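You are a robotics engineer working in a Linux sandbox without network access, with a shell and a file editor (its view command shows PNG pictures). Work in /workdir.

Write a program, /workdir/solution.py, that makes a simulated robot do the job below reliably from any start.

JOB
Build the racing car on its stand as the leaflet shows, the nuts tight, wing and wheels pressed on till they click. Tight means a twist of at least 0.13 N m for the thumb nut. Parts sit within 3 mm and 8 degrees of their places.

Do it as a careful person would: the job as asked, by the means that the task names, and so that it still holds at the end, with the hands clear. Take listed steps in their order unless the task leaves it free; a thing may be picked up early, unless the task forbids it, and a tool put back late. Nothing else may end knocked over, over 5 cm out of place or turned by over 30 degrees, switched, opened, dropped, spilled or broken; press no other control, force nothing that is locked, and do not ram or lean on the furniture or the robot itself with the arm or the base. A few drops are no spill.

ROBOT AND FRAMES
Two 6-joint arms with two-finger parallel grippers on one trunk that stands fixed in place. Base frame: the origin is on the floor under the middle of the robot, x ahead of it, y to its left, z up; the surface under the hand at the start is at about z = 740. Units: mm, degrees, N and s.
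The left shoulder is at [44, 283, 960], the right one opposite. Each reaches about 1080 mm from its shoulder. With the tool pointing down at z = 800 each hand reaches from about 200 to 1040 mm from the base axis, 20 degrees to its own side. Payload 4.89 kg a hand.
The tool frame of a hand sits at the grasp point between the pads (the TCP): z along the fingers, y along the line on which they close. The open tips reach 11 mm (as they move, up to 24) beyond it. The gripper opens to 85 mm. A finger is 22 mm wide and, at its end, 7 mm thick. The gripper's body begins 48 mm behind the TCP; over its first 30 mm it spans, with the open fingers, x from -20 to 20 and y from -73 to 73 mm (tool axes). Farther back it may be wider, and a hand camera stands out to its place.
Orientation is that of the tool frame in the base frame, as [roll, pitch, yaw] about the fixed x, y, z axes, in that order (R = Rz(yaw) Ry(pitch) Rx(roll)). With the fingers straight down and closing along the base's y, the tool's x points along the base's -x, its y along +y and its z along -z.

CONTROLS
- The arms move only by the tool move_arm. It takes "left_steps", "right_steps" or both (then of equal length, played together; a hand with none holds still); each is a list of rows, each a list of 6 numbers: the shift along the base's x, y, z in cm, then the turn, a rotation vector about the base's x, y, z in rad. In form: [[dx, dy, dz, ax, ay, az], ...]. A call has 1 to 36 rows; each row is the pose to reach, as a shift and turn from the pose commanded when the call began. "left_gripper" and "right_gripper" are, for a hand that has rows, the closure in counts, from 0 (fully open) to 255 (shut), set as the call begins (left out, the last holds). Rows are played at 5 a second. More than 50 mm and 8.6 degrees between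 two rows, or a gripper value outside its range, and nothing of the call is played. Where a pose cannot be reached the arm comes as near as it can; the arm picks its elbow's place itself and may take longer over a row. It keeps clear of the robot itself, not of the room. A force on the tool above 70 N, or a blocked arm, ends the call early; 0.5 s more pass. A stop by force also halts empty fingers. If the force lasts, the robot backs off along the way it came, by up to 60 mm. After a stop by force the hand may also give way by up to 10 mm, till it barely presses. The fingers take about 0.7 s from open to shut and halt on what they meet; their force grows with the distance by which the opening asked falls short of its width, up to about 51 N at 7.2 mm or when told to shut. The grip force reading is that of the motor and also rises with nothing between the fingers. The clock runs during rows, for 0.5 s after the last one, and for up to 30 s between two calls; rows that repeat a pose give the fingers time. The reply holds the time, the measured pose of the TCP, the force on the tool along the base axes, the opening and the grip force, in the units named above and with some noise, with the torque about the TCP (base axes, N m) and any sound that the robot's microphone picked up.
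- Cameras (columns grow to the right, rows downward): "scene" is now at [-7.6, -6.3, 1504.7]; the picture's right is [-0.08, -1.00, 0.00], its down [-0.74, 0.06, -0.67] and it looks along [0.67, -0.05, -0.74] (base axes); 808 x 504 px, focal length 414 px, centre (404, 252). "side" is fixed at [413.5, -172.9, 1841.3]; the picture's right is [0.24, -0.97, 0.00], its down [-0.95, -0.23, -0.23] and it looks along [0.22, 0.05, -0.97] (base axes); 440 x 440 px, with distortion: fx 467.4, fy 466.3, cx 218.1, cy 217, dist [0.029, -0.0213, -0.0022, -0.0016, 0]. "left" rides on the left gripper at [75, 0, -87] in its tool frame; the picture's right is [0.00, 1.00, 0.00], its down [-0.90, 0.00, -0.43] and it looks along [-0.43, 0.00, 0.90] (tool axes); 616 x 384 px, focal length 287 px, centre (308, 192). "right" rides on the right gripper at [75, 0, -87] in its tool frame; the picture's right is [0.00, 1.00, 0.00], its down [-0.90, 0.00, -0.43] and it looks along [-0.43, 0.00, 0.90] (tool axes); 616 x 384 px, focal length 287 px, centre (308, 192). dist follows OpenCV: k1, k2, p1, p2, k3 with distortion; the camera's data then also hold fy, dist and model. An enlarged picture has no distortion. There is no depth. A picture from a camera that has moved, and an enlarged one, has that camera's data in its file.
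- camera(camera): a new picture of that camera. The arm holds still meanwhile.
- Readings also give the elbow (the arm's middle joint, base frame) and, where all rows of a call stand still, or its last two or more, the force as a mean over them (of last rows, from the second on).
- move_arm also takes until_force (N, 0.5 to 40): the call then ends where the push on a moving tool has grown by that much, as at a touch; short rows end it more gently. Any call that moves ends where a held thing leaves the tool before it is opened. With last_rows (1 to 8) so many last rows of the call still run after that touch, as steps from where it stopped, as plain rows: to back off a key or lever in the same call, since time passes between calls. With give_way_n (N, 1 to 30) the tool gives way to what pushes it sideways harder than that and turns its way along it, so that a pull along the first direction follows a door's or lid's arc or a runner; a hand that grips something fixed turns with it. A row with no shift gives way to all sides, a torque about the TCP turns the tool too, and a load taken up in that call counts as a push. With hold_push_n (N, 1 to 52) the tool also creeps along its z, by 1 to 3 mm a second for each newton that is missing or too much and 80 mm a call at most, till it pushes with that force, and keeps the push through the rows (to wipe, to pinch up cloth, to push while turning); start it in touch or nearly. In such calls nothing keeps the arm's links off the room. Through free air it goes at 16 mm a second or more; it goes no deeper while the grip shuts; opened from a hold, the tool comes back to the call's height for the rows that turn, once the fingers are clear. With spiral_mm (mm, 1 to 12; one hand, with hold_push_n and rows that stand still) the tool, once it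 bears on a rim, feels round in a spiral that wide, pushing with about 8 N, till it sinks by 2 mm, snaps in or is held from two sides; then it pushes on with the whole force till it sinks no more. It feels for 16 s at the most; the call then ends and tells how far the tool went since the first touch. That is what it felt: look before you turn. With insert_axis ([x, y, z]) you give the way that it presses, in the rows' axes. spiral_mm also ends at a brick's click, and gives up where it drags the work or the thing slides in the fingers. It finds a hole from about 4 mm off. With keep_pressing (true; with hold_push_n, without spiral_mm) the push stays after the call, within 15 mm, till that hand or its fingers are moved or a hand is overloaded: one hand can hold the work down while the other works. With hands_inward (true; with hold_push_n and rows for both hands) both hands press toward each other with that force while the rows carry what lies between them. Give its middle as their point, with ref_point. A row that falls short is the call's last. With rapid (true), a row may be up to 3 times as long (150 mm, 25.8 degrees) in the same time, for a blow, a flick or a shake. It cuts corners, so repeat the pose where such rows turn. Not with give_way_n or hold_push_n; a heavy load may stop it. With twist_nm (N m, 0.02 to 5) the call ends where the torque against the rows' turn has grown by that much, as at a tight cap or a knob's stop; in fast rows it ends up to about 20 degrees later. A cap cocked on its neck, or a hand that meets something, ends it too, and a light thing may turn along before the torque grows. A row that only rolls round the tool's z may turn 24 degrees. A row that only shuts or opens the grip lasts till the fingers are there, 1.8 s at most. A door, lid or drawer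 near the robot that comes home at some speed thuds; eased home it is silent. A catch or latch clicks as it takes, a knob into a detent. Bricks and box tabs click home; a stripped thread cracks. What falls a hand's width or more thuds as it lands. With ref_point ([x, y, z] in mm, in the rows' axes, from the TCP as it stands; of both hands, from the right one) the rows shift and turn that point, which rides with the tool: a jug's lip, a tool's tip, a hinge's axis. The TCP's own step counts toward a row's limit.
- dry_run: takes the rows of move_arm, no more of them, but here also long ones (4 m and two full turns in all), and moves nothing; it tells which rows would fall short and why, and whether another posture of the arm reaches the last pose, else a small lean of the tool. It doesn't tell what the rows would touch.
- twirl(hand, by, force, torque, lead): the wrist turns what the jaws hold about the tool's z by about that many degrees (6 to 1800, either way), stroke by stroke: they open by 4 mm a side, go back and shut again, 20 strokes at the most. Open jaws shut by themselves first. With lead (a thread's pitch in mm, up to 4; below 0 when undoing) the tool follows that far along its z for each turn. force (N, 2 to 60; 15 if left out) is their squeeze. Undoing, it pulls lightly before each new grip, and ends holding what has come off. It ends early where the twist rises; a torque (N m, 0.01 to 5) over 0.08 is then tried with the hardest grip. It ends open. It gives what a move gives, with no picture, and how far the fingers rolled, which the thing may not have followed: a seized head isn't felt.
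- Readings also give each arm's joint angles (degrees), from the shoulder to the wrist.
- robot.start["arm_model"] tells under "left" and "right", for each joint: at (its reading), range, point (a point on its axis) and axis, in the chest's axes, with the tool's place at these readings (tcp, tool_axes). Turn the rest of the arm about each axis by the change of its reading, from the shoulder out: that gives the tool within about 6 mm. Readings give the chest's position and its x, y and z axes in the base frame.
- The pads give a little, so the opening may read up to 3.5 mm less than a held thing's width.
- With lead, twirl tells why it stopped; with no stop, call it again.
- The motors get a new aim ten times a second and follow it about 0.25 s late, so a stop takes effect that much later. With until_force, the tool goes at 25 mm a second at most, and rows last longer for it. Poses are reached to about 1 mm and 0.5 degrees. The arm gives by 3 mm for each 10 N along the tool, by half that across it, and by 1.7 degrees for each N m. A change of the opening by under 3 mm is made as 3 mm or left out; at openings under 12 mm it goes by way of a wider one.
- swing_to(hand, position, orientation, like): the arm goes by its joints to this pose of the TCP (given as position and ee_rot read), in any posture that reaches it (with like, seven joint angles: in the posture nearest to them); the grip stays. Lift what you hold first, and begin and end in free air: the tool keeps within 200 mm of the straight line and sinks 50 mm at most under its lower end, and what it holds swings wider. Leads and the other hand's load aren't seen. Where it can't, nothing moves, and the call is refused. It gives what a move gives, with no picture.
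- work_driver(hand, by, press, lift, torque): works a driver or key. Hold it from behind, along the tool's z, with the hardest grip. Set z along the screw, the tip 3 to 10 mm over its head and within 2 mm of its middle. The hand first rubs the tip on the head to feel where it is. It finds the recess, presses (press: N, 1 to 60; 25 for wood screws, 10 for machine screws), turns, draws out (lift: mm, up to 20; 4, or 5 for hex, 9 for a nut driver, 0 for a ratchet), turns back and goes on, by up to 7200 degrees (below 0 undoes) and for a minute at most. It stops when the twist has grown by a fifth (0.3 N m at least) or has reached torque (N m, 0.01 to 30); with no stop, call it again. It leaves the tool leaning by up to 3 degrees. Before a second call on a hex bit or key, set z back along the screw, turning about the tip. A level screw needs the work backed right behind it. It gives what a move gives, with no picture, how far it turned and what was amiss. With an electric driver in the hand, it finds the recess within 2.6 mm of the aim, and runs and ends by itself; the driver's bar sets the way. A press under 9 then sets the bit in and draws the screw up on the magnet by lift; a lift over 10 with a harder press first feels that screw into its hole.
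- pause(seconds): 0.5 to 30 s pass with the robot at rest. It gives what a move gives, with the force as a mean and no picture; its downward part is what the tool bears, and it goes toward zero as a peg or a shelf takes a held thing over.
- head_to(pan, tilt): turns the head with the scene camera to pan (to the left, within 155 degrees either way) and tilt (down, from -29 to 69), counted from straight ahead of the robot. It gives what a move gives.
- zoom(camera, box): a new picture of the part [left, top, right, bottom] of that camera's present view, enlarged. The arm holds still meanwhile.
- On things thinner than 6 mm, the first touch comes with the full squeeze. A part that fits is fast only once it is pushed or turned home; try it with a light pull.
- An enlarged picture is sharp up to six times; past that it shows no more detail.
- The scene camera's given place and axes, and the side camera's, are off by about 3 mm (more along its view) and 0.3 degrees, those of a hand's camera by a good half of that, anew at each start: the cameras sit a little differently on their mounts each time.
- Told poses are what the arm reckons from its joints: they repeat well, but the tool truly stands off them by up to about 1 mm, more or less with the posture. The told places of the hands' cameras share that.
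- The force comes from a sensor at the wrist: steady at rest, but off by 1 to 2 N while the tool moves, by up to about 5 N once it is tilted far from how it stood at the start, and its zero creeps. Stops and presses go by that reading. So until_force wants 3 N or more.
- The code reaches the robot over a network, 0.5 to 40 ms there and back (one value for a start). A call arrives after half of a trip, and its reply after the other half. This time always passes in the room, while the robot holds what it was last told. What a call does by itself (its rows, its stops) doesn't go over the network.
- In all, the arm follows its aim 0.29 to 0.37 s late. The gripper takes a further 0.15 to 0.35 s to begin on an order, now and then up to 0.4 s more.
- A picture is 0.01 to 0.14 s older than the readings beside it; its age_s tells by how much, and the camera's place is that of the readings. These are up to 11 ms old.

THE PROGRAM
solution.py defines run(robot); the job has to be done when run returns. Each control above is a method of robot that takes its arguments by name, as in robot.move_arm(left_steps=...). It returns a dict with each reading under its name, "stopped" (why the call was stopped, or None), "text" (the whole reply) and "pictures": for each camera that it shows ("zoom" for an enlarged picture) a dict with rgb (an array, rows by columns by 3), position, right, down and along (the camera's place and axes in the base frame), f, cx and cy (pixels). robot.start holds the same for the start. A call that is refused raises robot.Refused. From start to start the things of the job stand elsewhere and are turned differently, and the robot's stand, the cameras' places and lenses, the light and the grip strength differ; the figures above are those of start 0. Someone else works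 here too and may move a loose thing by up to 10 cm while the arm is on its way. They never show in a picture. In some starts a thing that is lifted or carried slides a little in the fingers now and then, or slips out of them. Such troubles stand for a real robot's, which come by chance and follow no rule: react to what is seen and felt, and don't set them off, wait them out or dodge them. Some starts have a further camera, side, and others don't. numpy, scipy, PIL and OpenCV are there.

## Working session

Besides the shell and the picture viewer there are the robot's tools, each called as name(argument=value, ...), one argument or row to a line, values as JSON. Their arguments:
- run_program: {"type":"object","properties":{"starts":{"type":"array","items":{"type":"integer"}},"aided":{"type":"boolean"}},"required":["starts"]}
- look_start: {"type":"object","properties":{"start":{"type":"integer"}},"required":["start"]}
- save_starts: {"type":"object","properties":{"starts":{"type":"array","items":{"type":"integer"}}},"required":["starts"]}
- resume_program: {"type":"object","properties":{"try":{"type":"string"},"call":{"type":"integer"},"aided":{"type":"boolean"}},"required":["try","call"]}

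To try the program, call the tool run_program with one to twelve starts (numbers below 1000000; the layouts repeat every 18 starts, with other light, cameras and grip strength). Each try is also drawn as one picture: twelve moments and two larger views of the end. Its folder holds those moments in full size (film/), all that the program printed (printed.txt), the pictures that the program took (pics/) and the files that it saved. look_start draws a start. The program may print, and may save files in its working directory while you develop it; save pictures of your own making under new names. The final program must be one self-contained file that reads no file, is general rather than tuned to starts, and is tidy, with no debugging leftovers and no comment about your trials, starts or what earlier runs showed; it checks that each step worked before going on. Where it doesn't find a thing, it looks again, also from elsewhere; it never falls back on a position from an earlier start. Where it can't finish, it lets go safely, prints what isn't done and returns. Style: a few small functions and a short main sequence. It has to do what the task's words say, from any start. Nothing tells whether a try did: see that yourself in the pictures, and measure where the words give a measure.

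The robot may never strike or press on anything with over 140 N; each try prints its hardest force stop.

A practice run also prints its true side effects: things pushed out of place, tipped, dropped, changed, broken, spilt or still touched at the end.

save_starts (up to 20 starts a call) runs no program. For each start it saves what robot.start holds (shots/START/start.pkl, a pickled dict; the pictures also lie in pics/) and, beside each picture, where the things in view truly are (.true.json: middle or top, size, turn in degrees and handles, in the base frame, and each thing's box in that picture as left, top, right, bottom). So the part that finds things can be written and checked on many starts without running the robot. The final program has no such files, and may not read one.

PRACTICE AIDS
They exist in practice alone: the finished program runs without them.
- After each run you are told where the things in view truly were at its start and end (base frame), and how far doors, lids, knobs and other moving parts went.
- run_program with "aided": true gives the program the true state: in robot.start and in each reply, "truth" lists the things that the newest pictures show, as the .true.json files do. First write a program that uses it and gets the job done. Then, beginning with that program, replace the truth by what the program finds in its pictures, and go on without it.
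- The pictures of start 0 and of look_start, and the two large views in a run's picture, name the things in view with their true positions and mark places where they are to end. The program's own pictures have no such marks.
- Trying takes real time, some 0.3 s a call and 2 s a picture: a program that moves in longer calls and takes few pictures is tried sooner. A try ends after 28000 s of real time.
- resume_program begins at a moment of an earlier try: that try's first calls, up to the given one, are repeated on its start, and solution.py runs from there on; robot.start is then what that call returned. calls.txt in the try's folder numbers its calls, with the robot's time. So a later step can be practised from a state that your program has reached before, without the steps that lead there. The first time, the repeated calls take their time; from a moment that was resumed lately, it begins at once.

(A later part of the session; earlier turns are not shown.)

```bash
cd /workdir; cat src/a_geometry.py src/b_models.py
```

```text
"""Builds the racing car on its stand, step by step as its leaflet shows.

Poses are 4x4 matrices; units are mm, degrees and N. Every thing is modelled as a few convex solids. The same
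models serve to find things by colour, to measure their poses by their edges, and to keep the hands clear of them.
"""
from contextlib import suppress
from dataclasses import dataclass
from functools import cache, cached_property
from itertools import chain, islice, product

import cv2
import numpy as np
from scipy.spatial.transform import Rotation


# ---------------------------------------------------------------- poses and solids

def shift(x=0.0, y=0.0, z=0.0):
    pose = np.eye(4)
    pose[:3, 3] = x, y, z
    return pose


def turn(axes, angles):
    pose = np.eye(4)
    pose[:3, :3] = Rotation.from_euler(axes, angles, degrees=True).as_matrix()
    return pose


def nudge(step):
    """The pose of a shift and a rotation vector (rad)."""
    pose = shift(*step[:3])
    pose[:3, :3] = Rotation.from_rotvec(step[3:]).as_matrix()
    return pose


def inverse(pose):
    return np.linalg.inv(pose)


def apply(pose, points):
    return np.asarray(points, float) @ pose[:3, :3].T + pose[:3, 3]


def heading(pose):
    return np.degrees(np.arctan2(pose[1, 0], pose[0, 0]))


def gap(a, b):
    """The shift and the rotation vector that lead from pose a to pose b."""
    return b[:3, 3] - a[:3, 3], Rotation.from_matrix(b[:3, :3] @ a[:3, :3].T).as_rotvec()


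def apart(a, b):
    """The distance and the angle between two poses."""
    move, spin = gap(a, b)
    return np.linalg.norm(move), np.degrees(np.linalg.norm(spin))


def unit(vectors):
    return vectors / np.maximum(np.linalg.norm(vectors, axis=-1, keepdims=True), 1e-9)


class Solid:
    """A convex outline swept along an axis. With low == high it is a mark on a face that looks along `facing`."""

    def __init__(self, outline, low, high, axis="z", colour=None, edges=True, facing=1):
        outline = np.array(outline, float)
        self.outline = outline[cv2.convexHull(outline.astype(np.float32), returnPoints=False).ravel()]
        self.low, self.high = sorted((low, high))
        self.roll, self.colour, self.edges, self.facing = ("xyz".index(axis) + 1) % 3, colour, edges, facing
        sides = np.roll(self.outline, -1, 0) - self.outline
        self.lengths = np.linalg.norm(sides, axis=1)
        self.along = self.place(unit(sides), 0)
        self.outward = self.place(unit(sides[:, ::-1] * [1, -1]), 0)
        self.up = self.place(np.zeros((1, 2)), 1)[0]
        self.corners = np.vstack([self.place(self.outline, self.low), self.place(self.outline, self.high)])
        self.least, self.most = self.corners.min(0), self.corners.max(0)

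    def place(self, flat, height):
        return np.roll(np.c_[flat, np.broadcast_to(height, len(flat))], self.roll, axis=1)

    def beyond(self, other, eye):
        """Whether it lies on a side of another solid that is turned away from the eye."""
        return ((self.least > other.most - 0.01) & (eye < self.least)
                | (self.most < other.least + 0.01) & (eye > self.most)).any()

    def planes(self):
        normals = np.vstack([self.outward, self.up, -self.up])
        return np.c_[normals, (normals @ self.corners.T).max(1)]

    def edge_samples(self, spacing):
        """Rows of a point, the edge's direction, the normals of both faces, and whether the edge is sharp."""
        rows, flat = [], self.low == self.high
        ends = np.cumsum(self.lengths)
        count = max(int(ends[-1] / spacing), 12)
        for run in (np.arange(count) + 0.5) * ends[-1] / count:
            i = np.searchsorted(ends, run)
            foot = self.corners[i] + self.along[i] * (run - ends[i] + self.lengths[i])
            if flat:
                rows.append([*foot, *self.along[i], *self.up * self.facing, *self.up * self.facing, 1])
            else:
                rows.append([*foot, *self.along[i], *self.outward[i], *-self.up, 1])
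                rows.append([*foot + self.up * (self.high - self.low), *self.along[i], *self.outward[i], *self.up, 1])
        for i, rise in product(range(len(ends)), np.arange(spacing / 2, self.high - self.low, spacing)):
            a, b = self.outward[i - 1], self.outward[i]
            rows.append([*self.corners[i] + self.up * rise, *self.up, *a, *b, a @ b < 0.75])
        return rows


def rounded(u0, u1, v0, v1, radius, steps=4):
    arc = np.linspace(0, np.pi / 2, steps + 1)
    middles = ((u1 - radius, v1 - radius), (u0 + radius, v1 - radius), (u0 + radius, v0 + radius),
               (u1 - radius, v0 + radius))
    points = [(u + radius * np.cos(a + k * np.pi / 2), v + radius * np.sin(a + k * np.pi / 2))
              for k, (u, v) in enumerate(middles) for a in arc]
    return np.unique(np.round(points, 3), axis=0)


def box(x0, x1, y0, y1, z0, z1, colour=None, radius=0.0, **options):
    return Solid(rounded(*sorted((x0, x1)), *sorted((y0, y1)), radius), z0, z1, "z", colour, **options)


def rod(axis, u, v, radius, low, high, colour=None, **options):
    """A cylinder; u and v are the two coordinates that follow its axis in the order x, y, z."""
    outline = rounded(u - radius, u + radius, v - radius, v + radius, radius, 4 if radius < 6 else 7)
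    return Solid(outline, low, high, axis, colour, **options)


class Model:
    """The shape of a thing in its own frame; its main body comes first."""

    def __init__(self, *solids, spacing=1.5):
        self.solids, self.spacing = solids, spacing
        self.bodies = [s for s in solids if s.high > s.low]
        planes = [s.planes() for s in self.bodies]
        self.planes = np.vstack(planes).astype(np.float32)
        self.first = np.cumsum([0] + [len(p) for p in planes[:-1]])
        self.corners = np.vstack([s.corners for s in self.bodies])
        self.low, self.high = self.corners.min(0), self.corners.max(0)
        self.middle, self.reach = (self.low + self.high) / 2, np.linalg.norm(self.high - self.low) / 2

    @cached_property
    def edges(self):
        return np.array([row for s in self.solids if s.edges for row in s.edge_samples(self.spacing)])

    @cached_property
    def points(self):
        return np.vstack([self.corners[::2], [row[:3] for s in self.bodies for row in s.edge_samples(7)]])

    def distance(self, points):
        """How far points lie outside the model at least; below zero inside."""
        heights = points.astype(np.float32) @ self.planes[:, :3].T - self.planes[:, 3]
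        return np.maximum.reduceat(heights, self.first, axis=1).min(1)

    def hides(self, eye, points):
        """Which points lie behind the model as seen from the eye."""
        rays = (points - eye).astype(np.float32)
        slope = rays @ self.planes[:, :3].T + np.float32(1e-6)
        cross = (self.planes[:, 3] - 0.05 - self.planes[:, :3] @ eye).astype(np.float32) / slope
        enter = np.maximum.reduceat(np.where(slope < 0, cross, 0), self.first, axis=1)
        leave = np.minimum.reduceat(np.where(slope > 0, cross, 1), self.first, axis=1)
        return ((np.minimum(leave, 1) - enter) * np.linalg.norm(rays, axis=1)[:, None] > 0.3).any(1)


def collide(one, pose_one, other, pose_other, margin):
    """Whether two models come nearer to each other than the margin."""
    if np.linalg.norm(apply(pose_one, one.middle) - apply(pose_other, other.middle)) > one.reach + other.reach + margin:
        return False
    relative = inverse(pose_other) @ pose_one
    for source, target, pose in ((one, other, relative), (other, one, inverse(relative))):
        points = apply(pose, source.points)
        points = points[((points > target.low - margin) & (points < target.high + margin)).all(1)]
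        if len(points) and target.distance(points).min() < margin:
            return True
    return False


# ---------------------------------------------------------------- the kit

BOTH = (-1, 1)


def pocket(x, y, half_x, half_y, top):
    """A walled recess on the deck for a part of this half length and half width."""
    a, b = half_x + 0.45, half_y + 0.45
    rims = [box(x - a - w, x + a + w, y - b - w, y + b + w, z, z) for w, z in
            ((3.1, top), (3.1, 43), (0, 43), (0, top - 1.15))]
    ends = [box(x + s * (a + 0.1), x + s * (a + 3), y - b - 3, y + b + 3, 43, top - 1.15, edges=False) for s in BOTH]
    sides = [box(x - a, x + a, y + s * (b + 0.1), y + s * (b + 3), 43, top - 1.15, edges=False) for s in BOTH]
    return rims + ends + sides


def labels(x0, x1, half_y, z0, z1, colour):
    """Patches of a colour on both sides of a part."""
    return [Solid(rounded(z0, z1, x0, x1, 0), s * half_y, s * half_y, "y", colour, facing=s) for s in BOTH]


def axle_unit(s):
    """Gearbox, tower, hubs, shock absorbers and axles at the front (-1) or the rear (1)."""
    solids = [box(s * 88.3, s * 111.4, -17.6, 17.6, 43, 67.4, "dark", 2),
              box(s * 91.1, s * 108.8, -49.8, 49.8, 43, 47.1, "dark", 1),
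              box(s * 111.8, s * 114.3, -30.8, 30.8, 63.5, 87.4, "dark"),
              box(s * 97, s * 103, -47, 47, 53, 65, edges=False)]
    for t in BOTH:
        solids += [box(s * 93, s * 106.9, t * 46.5, t * 55.4, 44.1, 66.6, "dark", 2),
                   Solid([(t * y, z) for y, z in ((23.4, 78.8), (28.6, 81.2), (42.6, 51.2), (37.4, 48.8))],
                         s * 104, s * 111, "x", edges=False),
                   rod("y", 55.9, s * 100, 3, t * 55.4, t * 70.5), rod("z", s * 100.1, t * 11, 1.65, 67.7, 67.7)]
    return solids


# The chassis's frame lies on the table under the middle of the stand, with x towards the car's rear.
STUDS = ((-73, 24), (45, 24))
CHASSIS = Model(
    box(-87.8, 87.8, -45.6, 45.6, 40, 43, "dark", 3), box(-136.7, -87.8, -22.8, 22.8, 40, 43, "dark", 2),
    box(87.8, 114, -22.8, 22.8, 40, 43, edges=False), box(114.2, 129.8, -29, 29, 86.5, 89.8, "dark", 1),
    *pocket(-14, 24, 48, 17, 49.8), *pocket(-56, -25, 17, 8, 49.8), *pocket(-12, -25, 15, 11, 49.8),
    *pocket(28, -25, 15, 13, 49.8), *pocket(70, 0, 13, 22, 55.8), *axle_unit(-1), *axle_unit(1),
    rod("z", 69, -37, 6.45, 43, 58.6), *[rod("z", x, y, 4.1, 43, 64.9) for x, y in STUDS],
    *[rod("z", x, y, 1.95, 64.9, 76) for x, y in STUDS], *[rod("z", 124, s * 22, 2.75, 89.8, 100) for s in BOTH],
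    *[rod("z", -128, s * 15, 2.75, 43, 66) for s in BOTH], spacing=2.5)
STAND = Model(box(-64.3, 64.3, -48, 48, 0, 8), box(-50.5, 50.5, -38, 38, 8, 40), box(-35, 35, -54.5, 54.5, 28, 42.5))
LEAFLET = Model(Solid([(0, 180), (265, 325), (265, 327), (0, 374)], -210, 210, "y", "white"), spacing=8)
RACK = Model(box(-38, 38, -24, 42, -36, -22))
BLOCK = Model(rod("z", 0, 0, 27, -8, 2), rod("z", 0, 0, 9, 2, 14))

# A part's frame has the chassis's axes once the part is in place.
CONTROLLER = Model(box(-14.95, 14.95, -12.9, 12.9, 0, 14, "dark", 1.5),
                   *[box(-13.65, 13.65, k * 3.84 - 0.9, k * 3.84 + 0.9, 14, 22.75, "red") for k in range(-3, 4)])
RECEIVER = Model(box(-14.85, 14.85, -10.85, 10.85, 0, 18.45, "yellow", 1.5),
                 box(8.5, 13.6, -8.55, 8.55, 18.75, 18.75, "dark"), box(-12, 5.1, -8.55, 8.55, 18.5, 18.5, "white"))
SERVO = Model(box(-16.95, 16.95, -7.9, 7.9, 0, 27.5, "purple", 1.5), rod("z", -8, 0, 5.3, 27.5, 31, "dark"),
              box(-22.9, -2.9, -3.1, 3.1, 31, 33.3, "white", 2.8), *labels(-12.1, 12.1, 7.9, 10.9, 22, "metal"))
MOTOR = Model(rod("y", 13, 0, 13.05, -13.8, 13.8, "green"), rod("y", 13, 0, 4.2, -22, 22),
              *[rod("y", 13, 0, 12.9, s * 13.8, s * 20.65, "metal") for s in BOTH])
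BATTERY = Model(box(-47.8, 47.8, -16.85, 16.85, 0, 21.9, "white", 2),
                *[box(s * 7.4, s * 36.6, -16.85, 16.85, 21.9, 21.9, "blue") for s in BOTH],
                *labels(-36.6, -7.4, 16.85, 1.5, 21.9, "blue"), *labels(7.4, 36.6, 16.85, 1.5, 21.9, "blue"))
STRAP = Model(box(-66, 66, -8, 8, 0, 3.2, "orange", 3), box(-21.8, 21.8, -5.8, 5.8, 3.2, 14.5, "orange", 1.5),
              *[rod("z", s * 59, 0, 2.55, 3.2, 3.2) for s in BOTH])
NUT = Model(rod("z", 0, 0, 9.2, 2.9, 12.9, "yellow"),
            *[rod("z", 0, 0, 9.2, z, z, "brass", edges=False) for z in (2.9, 12.9)], rod("z", 0, 0, 6, 0, 2.9, "brass"),
            rod("z", 0, 0, 2.1, 12.95, 12.95), rod("z", 0, 0, 2.1, -0.05, -0.05, facing=-1), spacing=1.0)
AERIAL = Model(rod("z", 0, 0, 2.7, 0, 16), rod("z", 0, 0, 4.45, 16, 33, "dark"), rod("z", 0, 0, 3, 33, 36, edges=False),
               rod("z", 0, 0, 1.85, 36, 112.5, "pink"), rod("z", 0, 0, 2.1, 112.5, 120, "dark"))
WING = Model(box(-17, 15, -52, 52, 0, 4, "white"), box(-14.8, 14.7, -4.85, 4.85, 4, 16, "white", 1),
             Solid([(0, 15), (4, 15), (12, 27.6), (9, 27.6)], -52, 52, "y", "white"),
             *[Solid([(0, -17), (7.2, -17), (20.1, 6.1), (20.1, 29), (0, 29)], s * 52, s * 55, "y", "red")
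               for s in BOTH], *[rod("z", 0, s * 22, 3.1, 4, 4) for s in BOTH])
BUMPER = Model(box(-10, 10, -46, 46, 0, 16.35, "grey", 9), *[rod("z", 0, s * 15, 3.2, 16.4, 16.4) for s in BOTH])
WHEEL = Model(rod("y", 0, 0, 27.7, -10.3, 10.3, "dark"), rod("y", 0, 0, 25.9, -11.9, 11.9, "dark"),
              rod("y", 0, 0, 18.9, -11.95, -11.95, "yellow", facing=-1), rod("y", 0, 0, 18.9, 11.95, 11.95, "dark"))


# ---------------------------------------------------------------- the gripper

WIDEST = 85.2
CAMERA = shift(75, 0, -87) @ turn("zy", (90, -25.5))
# The camera's case, the plug and the wrist, with room to spare.
BULK = Model(box(40, 102, -24, 24, -125, -76), box(-58, -30, -21, 21, -127, -77), rod("z", 0, 0, 44, -305, -96))


def tip(opening):
    """How far the finger tips reach beyond the tool's origin."""
    return np.sqrt(57.5 ** 2 - (opening / 2 - 5.5) ** 2) - 33


@cache
def gripper(opening):
    inner, end, shut = opening / 2, tip(opening), 1 - opening / WIDEST
    knuckle = (70 - 8 * shut ** 2, -92 + 25 * shut)
    solids = [Solid([(-20, -48), (20, -48), (43, -80), (43, -100), (-43, -100), (-43, -80)], -20, 20, "x"),
              rod("z", 0, 0, 38, -205, -98), box(-54, -30, -17, 17, -123, -81), box(30, 70, -6, 6, -127, -100)]
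    for s in BOTH:
        links = [(inner, end - 38), (inner + 13, end - 37), (inner + 31, end - 44), (knuckle[0] + 1, knuckle[1] + 4),
                 (knuckle[0] - 5, knuckle[1] - 5), (14, -86), (8, -80)]
        solids += [box(-11, 11, s * inner, s * (inner + 7.5), end - 37.5, end),
                   box(-7.5, 7.5, s * (inner + 7), s * (inner + 13.5), end - 40, end - 6),
                   Solid([(s * y, z) for y, z in links], -17, 17, "x")]
    return Model(*solids)


def pads(opening):
    """The edges of both finger tips that the hand's camera sees."""
    inner, end = opening / 2, tip(opening)
    face = [(end - 37.5, -11), (end - 37.5, 11), *rounded(end - 20, end, -11, 11, 3.6)]
    flanks = [rounded(*sorted((s * (inner + 1.45), s * (inner + 6.65))), end - 37.45, end - 3.6, 0) for s in BOTH]
    return Model(*[Solid(face, s * inner, s * (inner + 1.45), "y") for s in BOTH],
                 *[Solid(flank, 11, 11, "x") for flank in flanks], spacing=0.7)
```

```bash
cd /workdir; cat src/c_vision.py src/d_motion.py
```

```text
# ---------------------------------------------------------------- seeing

WOOD = np.array([190, 160, 115])
# Ranges of hue, saturation and brightness, once the table top has been given the colour WOOD.
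# Further ranges are what a colour looks like in glare or in deep shade.
COLOURS = {"wood": [(26, 50, 0.22, 0.56, 0.25, 9)],
           "yellow": [(31, 64, 0.6, 1, 0.14, 9), (46, 75, 0.3, 1, 0.72, 9), (38, 70, 0.2, 1, 0.96, 9)],
           "brass": [(31, 64, 0.6, 1, 0.14, 9), (42, 75, 0.2, 1, 0.72, 9), (0, 360, 0, 0.25, 0.76, 9)],
           "orange": [(12, 32, 0.56, 1, 0.2, 9), (8, 25, 0.33, 1, 0.55, 9), (8, 31, 0.33, 1, 0.7, 9)],
           "red": [(-16, 14, 0.42, 1, 0.12, 9)], "pink": [(-45, 3, 0.25, 1, 0.3, 9)],
           "purple": [(250, 318, 0.22, 1, 0.12, 9)], "green": [(90, 155, 0.25, 1, 0.12, 9)],
           "blue": [(200, 238, 0.3, 1, 0.12, 9), (200, 245, 0.15, 1, 0.8, 9)],
           "white": [(0, 360, 0, 0.22, 0.45, 9)], "grey": [(0, 360, 0, 0.26, 0.1, 0.75)],
           "metal": [(0, 360, 0, 0.45, 0, 9)],
           "dark": [(0, 360, 0, 0.3, 0, 0.45), (0, 360, 0, 0.42, 0, 0.25), (0, 360, 0, 1, 0, 0.14)]}


def coloured(rgb, colour):
    hue, saturation, value = cv2.split(cv2.cvtColor(np.maximum(rgb, 0) / np.float32(255), cv2.COLOR_RGB2HSV))
    return np.any([((hue - h0) % 360 <= h1 - h0) & (s0 <= saturation) & (saturation <= s1) & (v0 <= value)
                   & (value <= v1) for h0, h1, s0, s1, v0, v1 in COLOURS[colour]], axis=0)


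class View:
    """A picture and the pose of its camera. `blockers` are the models and poses of known things that may hide others."""

    def __init__(self, rgb, focal, centre, pose, blockers=()):
        self.rgb, self.focal, self.centre, self.pose = rgb, focal, np.array(centre, float), pose
        self.blockers, self.size = list(blockers), np.array(rgb.shape[1::-1])

    def behind(self, blockers):
        return View(self.rgb, self.focal, self.centre, self.pose, blockers)

    def local(self, pose, points):
        return apply(inverse(self.pose) @ pose, points)

    def pixels(self, local):
        return local[..., :2] / np.maximum(local[..., 2:], 1) * self.focal + self.centre

    def cut(self, point, radius, grain):
        """A small view of all within the radius of a point, with pixels of `grain` mm there."""
        local = self.local(np.eye(4), point)
        scale = local[2] / self.focal / grain
        half = int(radius * np.linalg.norm(local) / local[2] / grain)
        corner = half - self.pixels(local) * scale
        rgb = cv2.GaussianBlur(self.rgb, (0, 0), 0.4 / scale) if scale < 0.7 else self.rgb
        rgb = cv2.warpAffine(rgb, np.c_[np.eye(2) * scale, corner], (2 * half + 1,) * 2, borderValue=(-1, -1, -1))
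        return View(rgb, self.focal * scale, self.centre * scale + corner, self.pose, self.blockers)

    def paint(self, model, pose, canvas, ink):
        """Draws the solids of a model, each with the value that `ink` gives for it, if any."""
        relative, eye = inverse(self.pose) @ pose, apply(inverse(pose), self.pose[:3, 3])
        for solid in sorted(model.solids, key=lambda solid: not solid.beyond(model.solids[0], eye)):
            corners, value = apply(relative, solid.corners), ink(solid)
            front, back = corners[corners[:, 2] > 10], corners[corners[:, 2] <= 10]
            if not value or not len(front):
                continue
            cuts = front[:, None] + (back - front[:, None]) * (front[:, None, 2:] - 10) / (front[:, None] - back)[..., 2:]
            outline = self.pixels(np.vstack([front, cuts.reshape(-1, 3)]))
            cv2.fillConvexPoly(canvas, cv2.convexHull(np.round(outline * 8).astype(np.int32)), value, shift=3)
        return canvas

    def hidden(self, level):
        """Where the picture shows nothing, or a known thing that reaches higher than the level."""
        canvas = np.uint8(self.rgb[..., 0] < 0)
        for model, pose in self.blockers:
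            self.paint(model, pose, canvas, lambda solid: int(apply(pose, solid.corners)[:, 2].max() > level))
        return cv2.dilate(canvas, np.ones((3, 3))) > 0

    def from_above(self, mask, points):
        """The values of a mask where these points of the room appear."""
        spots = self.pixels(self.local(np.eye(4), points)).astype(np.float32)
        shown = np.float32(mask & ~self.hidden(points[0, 0, 2]))
        return cv2.remap(shown, spots[..., 0], spots[..., 1], cv2.INTER_LINEAR)

    def visible(self, model, pose, most=700):
        """The edge samples of a model that should show in this picture."""
        edges, eye = model.edges, apply(inverse(pose), self.pose[:3, 3])
        first, second = ((edges[:, k:k + 3] * (eye - edges[:, :3])).sum(1) > 0 for k in (6, 9))
        local = self.local(pose, edges[:, :3])
        inside = (np.abs(self.pixels(local) - self.size / 2) < self.size / 2 - 6).all(1) & (local[:, 2] > 30)
        edges = edges[inside & np.where(edges[:, 12] > 0, first | second, first != second)]
        edges = edges[np.unique(np.linspace(0, len(edges) - 1, min(most, len(edges))).astype(int))]
        for other, where in [(model, pose), *(b for b in self.blockers if b[0] is not model)]:
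            to_other = inverse(where)
            edges = edges[~other.hides(apply(to_other, self.pose[:3, 3]), apply(to_other @ pose, edges[:, :3]))]
        return edges


class Camera:
    """Takes the pictures of one camera, tinted so that the table top has the colour WOOD."""

    def __init__(self, robot, name):
        self.robot, self.name, self.first, self.gains = robot, name, robot.start["pictures"][name], None

    def view(self, picture, pose):
        rgb = picture["rgb"].astype(np.float32)
        sample = rgb[::4, ::4]
        if self.gains is None:
            warm = sample[(sample[..., 0] > 90) & (sample[..., 0] > 1.25 * sample[..., 2])]
            self.gains = np.float32(WOOD / np.median(warm, axis=0) if len(warm) > 400 else (1, 1, 1))
        wood = sample[coloured(sample * self.gains, "wood")] * self.gains
        exposure = WOOD[0] / np.percentile(wood[:, 0], 60) if len(wood) > 400 else 1
        centre = picture["cx"] - 0.5, picture["cy"] - 0.5
        return View(rgb * self.gains * np.float32(exposure), picture["f"], centre, pose)

    def snap(self, pose, points=None):
        """A new view from the camera at this pose; given points, an enlarged one that shows them."""
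        if points is None:
            return self.view(self.robot.camera(camera=self.name)["pictures"][self.name], pose)
        whole = View(self.first["rgb"], self.first["f"], (self.first["cx"], self.first["cy"]), pose)
        spots = whole.pixels(whole.local(np.eye(4), points))
        span = whole.size * np.clip((np.ptp(spots, axis=0) / whole.size).max(), 0.25, 1)
        corner = np.clip((spots.min(0) + spots.max(0) - span) / 2, 0, whole.size - span)
        frame = [int(edge) for edge in (*corner, *corner + span)]
        return self.view(self.robot.zoom(camera=self.name, box=frame)["pictures"]["zoom"], pose)


def around(point, radius):
    """Points on a ball, to frame a picture with."""
    return point + radius * np.vstack([np.eye(3), -np.eye(3), unit(np.array(list(product(BOTH, repeat=3))))])


PROFILE = np.arange(-17, 18)


def edge_evidence(view, edges, pose, reach):
    """Looks across each edge sample for steps in the picture.

    Gives the samples in the camera's frame, the direction across each, the mm per profile step, and per step the
    exact place and the weight of a colour step there.
    """
    local = view.local(pose, edges[:, :3])
    spots, scale = view.pixels(local), view.focal / local[:, 2]
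    along = unit(view.pixels(view.local(pose, edges[:, :3] + 0.1 * edges[:, 3:6])) - spots)
    across = along[:, ::-1] * [1, -1]
    stride = max(0.8, reach * np.median(scale) / 14)
    smooth = cv2.GaussianBlur(np.sqrt(view.rgb + 8) * 20, (0, 0), stride)
    line = spots[:, None] + across[:, None] * PROFILE[:, None] * stride
    lines = [np.float32(line + along[:, None] * k * stride) for k in (-2.5, 0, 2.5)]
    left, middle, right = (cv2.remap(smooth, g[..., 0], g[..., 1], cv2.INTER_LINEAR, borderMode=cv2.BORDER_REPLICATE)
                           for g in lines)
    profile = (left + middle + right) / 3
    slope = np.linalg.norm(profile[:, 2:] - profile[:, :-2], axis=2) / 2
    before, here, after = slope[:, :-2], slope[:, 1:-1], slope[:, 2:]
    peak = (here > before) & (here >= after)
    places = PROFILE[2:-2] + peak * (before - after) / np.minimum(2 * (before - 2 * here + after), -1e-6)
    strength = np.maximum(here - np.linalg.norm(left - right, axis=2)[:, 2:-2] / 5, 0) ** 3
    direction = np.c_[across, -(across * local[:, :2]).sum(1) / local[:, 2]]
    return local, direction, stride / scale, places, peak * strength / (strength + 3.5 ** 3)


def edge_rows(sights, pivot, motion, correction, reach):
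    """Stacks the evidence of all sights with how each edge moves as the thing (6) and the camera's mount (6) do."""
    stacks = []
    for view, model, pose, moves in sights:
        view = View(view.rgb, view.focal, view.centre, view.pose @ correction, view.blockers)
        pose = motion @ pose if moves else pose
        edges = view.visible(model, pose)
        if len(edges) > 5:
            local, direction, *evidence = edge_evidence(view, edges, pose, reach)
            to_pivot = inverse(motion @ pivot) @ view.pose
            point, way = apply(to_pivot, local), direction @ to_pivot[:3, :3].T * moves
            stacks.append((np.c_[way, np.cross(point, way), -direction, -np.cross(local, direction)], *evidence))
    return [np.concatenate(column) for column in zip(*stacks)]


def best_guess(slopes, grain, weights, spread):
    """Of many random steps within the spread, the one that puts most edges on colour steps."""
    steps = np.random.default_rng(0).uniform(-1.6, 1.6, (3000, len(spread))) * spread
    steps *= np.linspace(0, 1, len(steps))[:, None] ** 0.2
    some = np.arange(0, len(grain), len(grain) // 300 + 1)
    near = np.pad(cv2.GaussianBlur(np.float32(weights[some]), (7, 1), 1.4), ((0, 0), (1, 1)), constant_values=0.03)
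    index = np.clip(np.round(steps @ slopes[some].T / grain[some]) + near.shape[1] // 2, 0, near.shape[1] - 1)
    scores = near[np.arange(len(some)), index.astype(int)].mean(1)
    return steps[np.argmax(scores * (1 - 0.01 * ((steps / spread) ** 2).sum(1)))]


def align(sights, pivot, spread, mount_spread=(0,) * 6):
    """Moves a thing until its edges lie on those in the pictures.

    A sight is a view, a model, its pose and whether it moves with the thing. The spreads say how far the thing may be
    off along and about the pivot's axes, and the camera on its mount (mm, degrees). Gives the thing's motion in the
    base frame, the mount's correction, and the share of the edges that were found.
    """
    spread = np.maximum(np.r_[spread, mount_spread], 1e-3) * np.tile(np.repeat([1, np.pi / 180], 3), 2)
    widest = 2 * max(spread[:3].max(), spread[6:9].max(), 1)
    state, share = np.zeros(12), 0.0
    for stage, reach in enumerate((widest, widest / 2, 1.4, 0.9, 0.6)):
        rows = edge_rows(sights, pivot, pivot @ nudge(state[:6]) @ inverse(pivot), nudge(state[6:]), reach)
        if not rows:
            break
        slopes, grain, places, weights = rows
        step = best_guess(slopes, grain, weights, spread) if stage == 0 else np.zeros(12)
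        for width in np.geomspace(0.25 * reach, 0.15 * reach, 5):
            width = np.maximum(width, 0.8 * grain)
            miss = places * grain[:, None] - (slopes @ step)[:, None]
            pull = weights * np.exp(-0.5 * (miss / width[:, None]) ** 2)
            total = pull.sum(1)
            weighted = slopes.T * total / (total + 0.15) / width ** 2 / 8
            step += np.linalg.solve(weighted @ slopes + np.diag(spread ** -2),
                                    weighted @ ((pull * miss).sum(1) / (total + 1e-9)) - (state + step) / spread ** 2)
        state, share = state + step, np.minimum(total, 1).mean()
    return pivot @ nudge(state[:6]) @ inverse(pivot), nudge(state[6:]), share


def measure(views, model, pose, spread, pivot=None):
    """The pose of a thing that is roughly known, and the share of its edges that were found."""
    pivot = shift(*apply(pose, model.middle)) if pivot is None else pivot
    motion, _, share = align([(view, model, pose, True) for view in views], pivot, spread)
    return motion @ pose, share


def likeness(view, model, colour, poses, slack):
    """How well the model's colours match at each pose, shifted level by up to the slack; scores with poses."""
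    grain = max(0.8, model.reach / 45)
    middle = apply(poses[0], model.middle)
    patch = view.cut(middle, model.reach + 6 + slack, grain)
    names = list(dict.fromkeys([colour] + [solid.colour for solid in model.solids if solid.colour]))
    inks = {name: number + 1 for number, name in enumerate(names)}
    hidden = patch.hidden(middle[2])
    masks = np.float32(np.dstack([np.where(hidden, 0.3, coloured(patch.rgb, name)) for name in names]))
    border, found = int(slack / grain), []
    for pose in poses:
        drawn = patch.paint(model, pose, np.zeros(masks.shape[:2], np.uint8), lambda solid: inks.get(solid.colour))
        areas = np.float32(drawn[..., None] == np.arange(1, len(names) + 1))
        roots = np.sqrt(areas.sum((0, 1)) + 10)
        template = areas / roots / (areas.sum((0, 1)) / roots + 1e-6).sum()
        ring = (cv2.dilate(drawn, np.ones((9, 9))) > 0) & (cv2.dilate(drawn, np.ones((3, 3))) == 0)
        template[..., 0] -= 0.7 * ring / max(ring.sum(), 1)
        template = template[border:len(template) - border, border:len(template) - border]
        _, score, _, spot = cv2.minMaxLoc(cv2.matchTemplate(masks, np.float32(template), cv2.TM_CCORR))
        pixel = patch.pixels(patch.local(pose, model.middle)) + spot - border
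        ray = patch.pose[:3, :3] @ np.r_[(pixel - patch.centre) / patch.focal, 1]
        start, eye = apply(pose, model.middle), patch.pose[:3, 3]
        found.append((score, shift(*eye + ray * (start[2] - eye[2]) / ray[2] - start) @ pose))
    return found


def ranked(matches):
    """Scores with what they belong to, the best first."""
    return sorted(matches, key=lambda match: -match[0])


TABLE = 740.0
TABLE_GRID = np.stack(np.meshgrid(np.arange(200.0, 1150, 3), np.arange(-660.0, 660, 3), TABLE), -1)[:, :, 0]


def colour_spots(view, colour, height, size, most):
    """Points at a height over the table where a colour stands out most from its surroundings, at least `size` apart."""
    points = TABLE_GRID + (0, 0, height)
    mask = view.from_above(coloured(view.rgb, colour), points)
    amount = cv2.GaussianBlur(mask, (0, 0), size / 9) - cv2.blur(mask, (size, size))
    spots = []
    while len(spots) < most and amount.max() > 0.06:
        spots.append(points[np.unravel_index(amount.argmax(), amount.shape)])
        amount[np.linalg.norm(points - spots[-1], axis=2) < size] = 0
    return spots


def verdict(views, model, colour, pose, spread=(2, 2, 0, 0, 0, 4)):
    """How well a thing shows at a pose that is about right, by its colours and edges, and its exact pose."""
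    pose, share = measure(views, model, pose, spread)
    return np.mean([likeness(view, model, colour, [pose], 0)[0][0] + share for view in views]) / 2, pose


def recognise(views, model, colour, point, rests, slack):
    """The best match of a thing near a point of the table, as a score and a pose; `rests` are its ways to lie."""
    matches = []
    for rest, period in rests:
        poses = [shift(*point) @ turn("z", yaw) @ rest for yaw in range(0, period, 10)]
        poses = [shift(*point[:2] - apply(pose, model.middle)[:2]) @ pose for pose in poses]
        found = ranked(likeness(views[0], model, colour, poses, slack))
        for _ in range(3):
            matches += found[:1]
            found = [match for match in found if 35 < apart(match[1], found[0][1])[1] < period - 35]
    best, pose = ranked(matches)[0]
    return ranked([(0.0, pose), *(verdict(views, model, colour, pose, (3.5, 3.5, 0, 0, 0, 5))
                                  for score, pose in matches if score > max(0.25, best - 0.12))])[0]


def tumble(views, model, colour, pose, angle, count, slack):
    """Turns a thing at random by about the angle (rad) and finds each turn where the views agree; the best first."""
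    middle, eyes, matches = apply(pose, model.middle), np.array([view.pose[:3, 3] for view in views]), []
    poses = [nudge([*middle, *spin]) @ shift(*-middle) @ pose
             for spin in np.random.default_rng(0).normal(0, angle, (count, 3))]
    for turned, *sightings in zip(poses, *(likeness(view, model, colour, poses, slack) for view in views)):
        rays = unit(np.array([apply(seen, model.middle) for _, seen in sightings]) - eyes)
        across = np.eye(3) - rays[:, None] * rays[..., None]
        point = np.linalg.solve(across.sum(0) + 1e-6 * np.eye(3), (across @ eyes[..., None]).sum(0))[:, 0]
        miss = np.linalg.norm(across[0] @ (point - eyes[0]))
        matches.append((np.mean([score for score, _ in sightings]) - miss / 30, shift(*point - middle) @ turned))
    return ranked(matches)


def recognise_askew(views, model, colour, pose, slack):
    """The best match of a thing that may lie at any height and slant near a pose, from two views or more."""
    matches = []
    for _, rough in tumble(views, model, colour, pose, 2, 700, slack)[:8]:
        closer = tumble(views, model, colour, rough, 0.15, 40, 8)[0][1]
        closer = measure(views, model, closer, (2, 2, 2, 5, 5, 5))[0]
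        matches.append(verdict(views, model, colour, closer, (1, 1, 1, 2, 2, 2)))
    return ranked(matches)[0]


# ---------------------------------------------------------------- the arms

DOWN = turn("y", 180)


class Trouble(Exception):
    """A step did not go as planned."""


class Hopeless(Exception):
    """The job cannot be finished."""


def posture(sign, tool):
    """The centres of the wrist's housings and its roll angle at a pose of the tool, or None out of reach."""
    shoulder, wrist = np.array([60, 420 * sign, 960]), apply(tool, (0, 0, -242))
    way = wrist - shoulder
    if np.hypot(*way[:2]) < 220:
        return None
    swing = np.arctan2(way[1], way[0]) + sign * np.arcsin(134 / np.hypot(*way[:2]))
    across = np.array([-np.sin(swing), np.cos(swing), 0])
    x, y, z = tool[:3, 2]
    link = np.array([-z * across[1], z * across[0], x * across[1] - y * across[0]])
    housing = wrist - 100 * unit(link)
    forearm = housing + 134 * sign * across
    roll = np.degrees(np.arctan2(link @ tool[:3, 1], -link @ tool[:3, 0]))
    if np.linalg.norm(link) < 0.45 or abs(roll) > 171 or not 230 < np.linalg.norm(forearm - shoulder) < 800:
        return None
    return np.array([wrist, housing, forearm]), roll


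def straight(sign, start, goal, step):
    """Poses on the line to the goal, with the wrist rolling the way that its range allows; None out of reach."""
    relative = Rotation.from_matrix(start[:3, :3].T @ goal[:3, :3])
    quat = relative.as_quat(canonical=True)
    twist = 2 * np.arctan2(quat[2], quat[3])
    swing = (relative * Rotation.from_rotvec((0, 0, -twist))).as_rotvec()
    move = goal[:3, 3] - start[:3, 3]
    for roll in (twist, twist - np.copysign(2 * np.pi, twist)):
        count = int(max(np.linalg.norm(move) / step, np.hypot(np.linalg.norm(swing), roll) / 0.14)) + 1
        poses = [shift(*move * k) @ start @ nudge([0, 0, 0, *swing * k]) @ nudge([0, 0, 0, 0, 0, roll * k])
                 for k in np.arange(1, count + 1) / count]
        postures = [posture(sign, pose) for pose in poses]
        before = posture(sign, start)
        if all(postures) and np.abs(np.diff([p[1] for p in [before or postures[0], *postures]])).max() < 90:
            return poses
    return None


def play(robot, paths, opening=None, **options):
    """Moves hands through poses that lie a row apart; returns the last reply."""
    for first in range(0, max(map(len, paths.values())), 36):
        for hand, poses in paths.items():
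            steps = [gap(hand.aim, pose) for pose in poses[first:first + 36]]
            options[hand.side + "_steps"] = [np.r_[move / 10, spin].tolist() for move, spin in steps]
            if opening is not None:
                options[hand.side + "_gripper"] = int(round(255 * np.clip(1 - opening / WIDEST, 0, 1)))
        reply = robot.move_arm(**options)
        for hand, poses in paths.items():
            hand.aim = poses[first:first + 36][-1]
            hand.read(reply)
        if reply["stopped"]:
            break
    return reply


class Hand:
    """One arm with its gripper and camera.

    `aim` is the commanded pose of the tool and `pose` the measured one. While it has a `load`, `hold` is the tool's
    pose in the frame of that thing. From among things, `way_out` is the free pose to draw back to.
    """

    def __init__(self, robot, side):
        self.robot, self.side, self.sign = robot, side, 1 if side == "left" else -1
        self.camera, self.mount = Camera(robot, side), CAMERA
        self.load = self.hold = self.width = self.way_out = self.idle_force = None
        self.clicked = False
        self.read(robot.start)
        self.aim = self.pose

    def read(self, reply):
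        self.pose = shift(*reply[self.side + "_position"]) @ turn("xyz", reply[self.side + "_ee_rot"])
        self.opening = reply[self.side + "_opening"]
        self.force = np.array(reply.get(self.side + "_mean force", reply[self.side + "_contact_force"]))
        self.clicked |= any(sound in str(reply.get("heard")) for sound in ("snap", "click"))
        if reply.get("stopped"):
            self.aim = self.pose

    def holds(self):
        return self.width - min(7, self.width / 2) < self.opening < self.width + 3

    def check_load(self, reply):
        if self.load and ("left the tool" in (reply["stopped"] or "") or not self.holds()):
            raise Trouble(f"the {self.load.kind.name} slipped out of the fingers")

    def follow(self, poses, opening=None):
        """Moves through poses in free air, and corrects the last one if need be."""
        for _ in range(2):
            reply = play(self.robot, {self: poses + poses[-1:]}, opening)
            self.check_load(reply)
            distance, angle = apart(self.pose, poses[-1])
            if reply["stopped"] or distance > 3 and np.linalg.norm(self.force) > 9:
                raise Trouble(f"the {self.side} arm met something")
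            if distance < 3 and angle < 2:
                return
            self.aim = self.pose
            poses = self.line(poses[-1], 10)
        raise Trouble(f"the {self.side} arm did not arrive")

    def line(self, goal, step):
        poses = straight(self.sign, self.aim, goal, step)
        if poses is None:
            raise Trouble(f"the {self.side} arm cannot reach that far")
        return poses

    def move(self, goal, step=20):
        self.follow(self.line(goal, step))

    def feel(self, goal, force, step):
        """Moves gently to the goal; returns whether it touched something on the way."""
        start, way = self.aim, unit(gap(self.aim, goal)[0])
        reply = play(self.robot, {self: self.line(goal, step)}, until_force=force)
        self.check_load(reply)
        if "on the row's line" in (reply["stopped"] or ""):
            self.aim = shift(*way * (way @ gap(start, self.pose)[0])) @ start
        return bool(reply["stopped"])

    def bring(self, goal):
        """Moves the load to a pose near by, and works off what the joints' friction leaves undone."""
        self.move(goal @ self.hold, 5)
        for _ in range(3):
            miss = gap(self.carried().pose, goal)[0]
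            if np.linalg.norm(miss) < 0.3:
                return
            self.move(shift(*miss) @ self.aim)

    def grip(self, opening):
        play(self.robot, {self: [self.aim] * 5}, opening)

    def draw_back(self):
        if self.way_out is not None:
            self.move(self.way_out)
            self.way_out = None

    def look(self, *frames):
        """Lets the arm settle and takes a view for each frame of points, a whole picture for None."""
        self.read(self.robot.pause(seconds=0.5))
        if max(apart(self.aim, self.pose)) > 1.2:
            self.aim = self.pose
        return [self.camera.snap(self.pose @ self.mount, points) for points in frames]

    def calibrate(self):
        """Finds how the camera sits on its mount from where it sees the finger tips."""
        sights = []
        for opening in (12, 40, 85):
            self.grip(opening)
            view, = self.look(apply(self.pose, np.vstack([pads(85).corners, pads(12).corners])))
            sights.append((view, pads(self.opening), self.pose, False))
        self.mount = self.mount @ align(sights, self.pose, (0,) * 6, (2, 2, 3, 0.12, 0.15, 0.15))[1]

    def carried(self):
        return Thing(self.load.kind, self.pose @ inverse(self.hold))

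    def shapes(self):
        carried = [(self.load.kind.model, self.carried().pose)] if self.load else []
        return [(gripper(round(self.opening)), self.pose), *carried]
```

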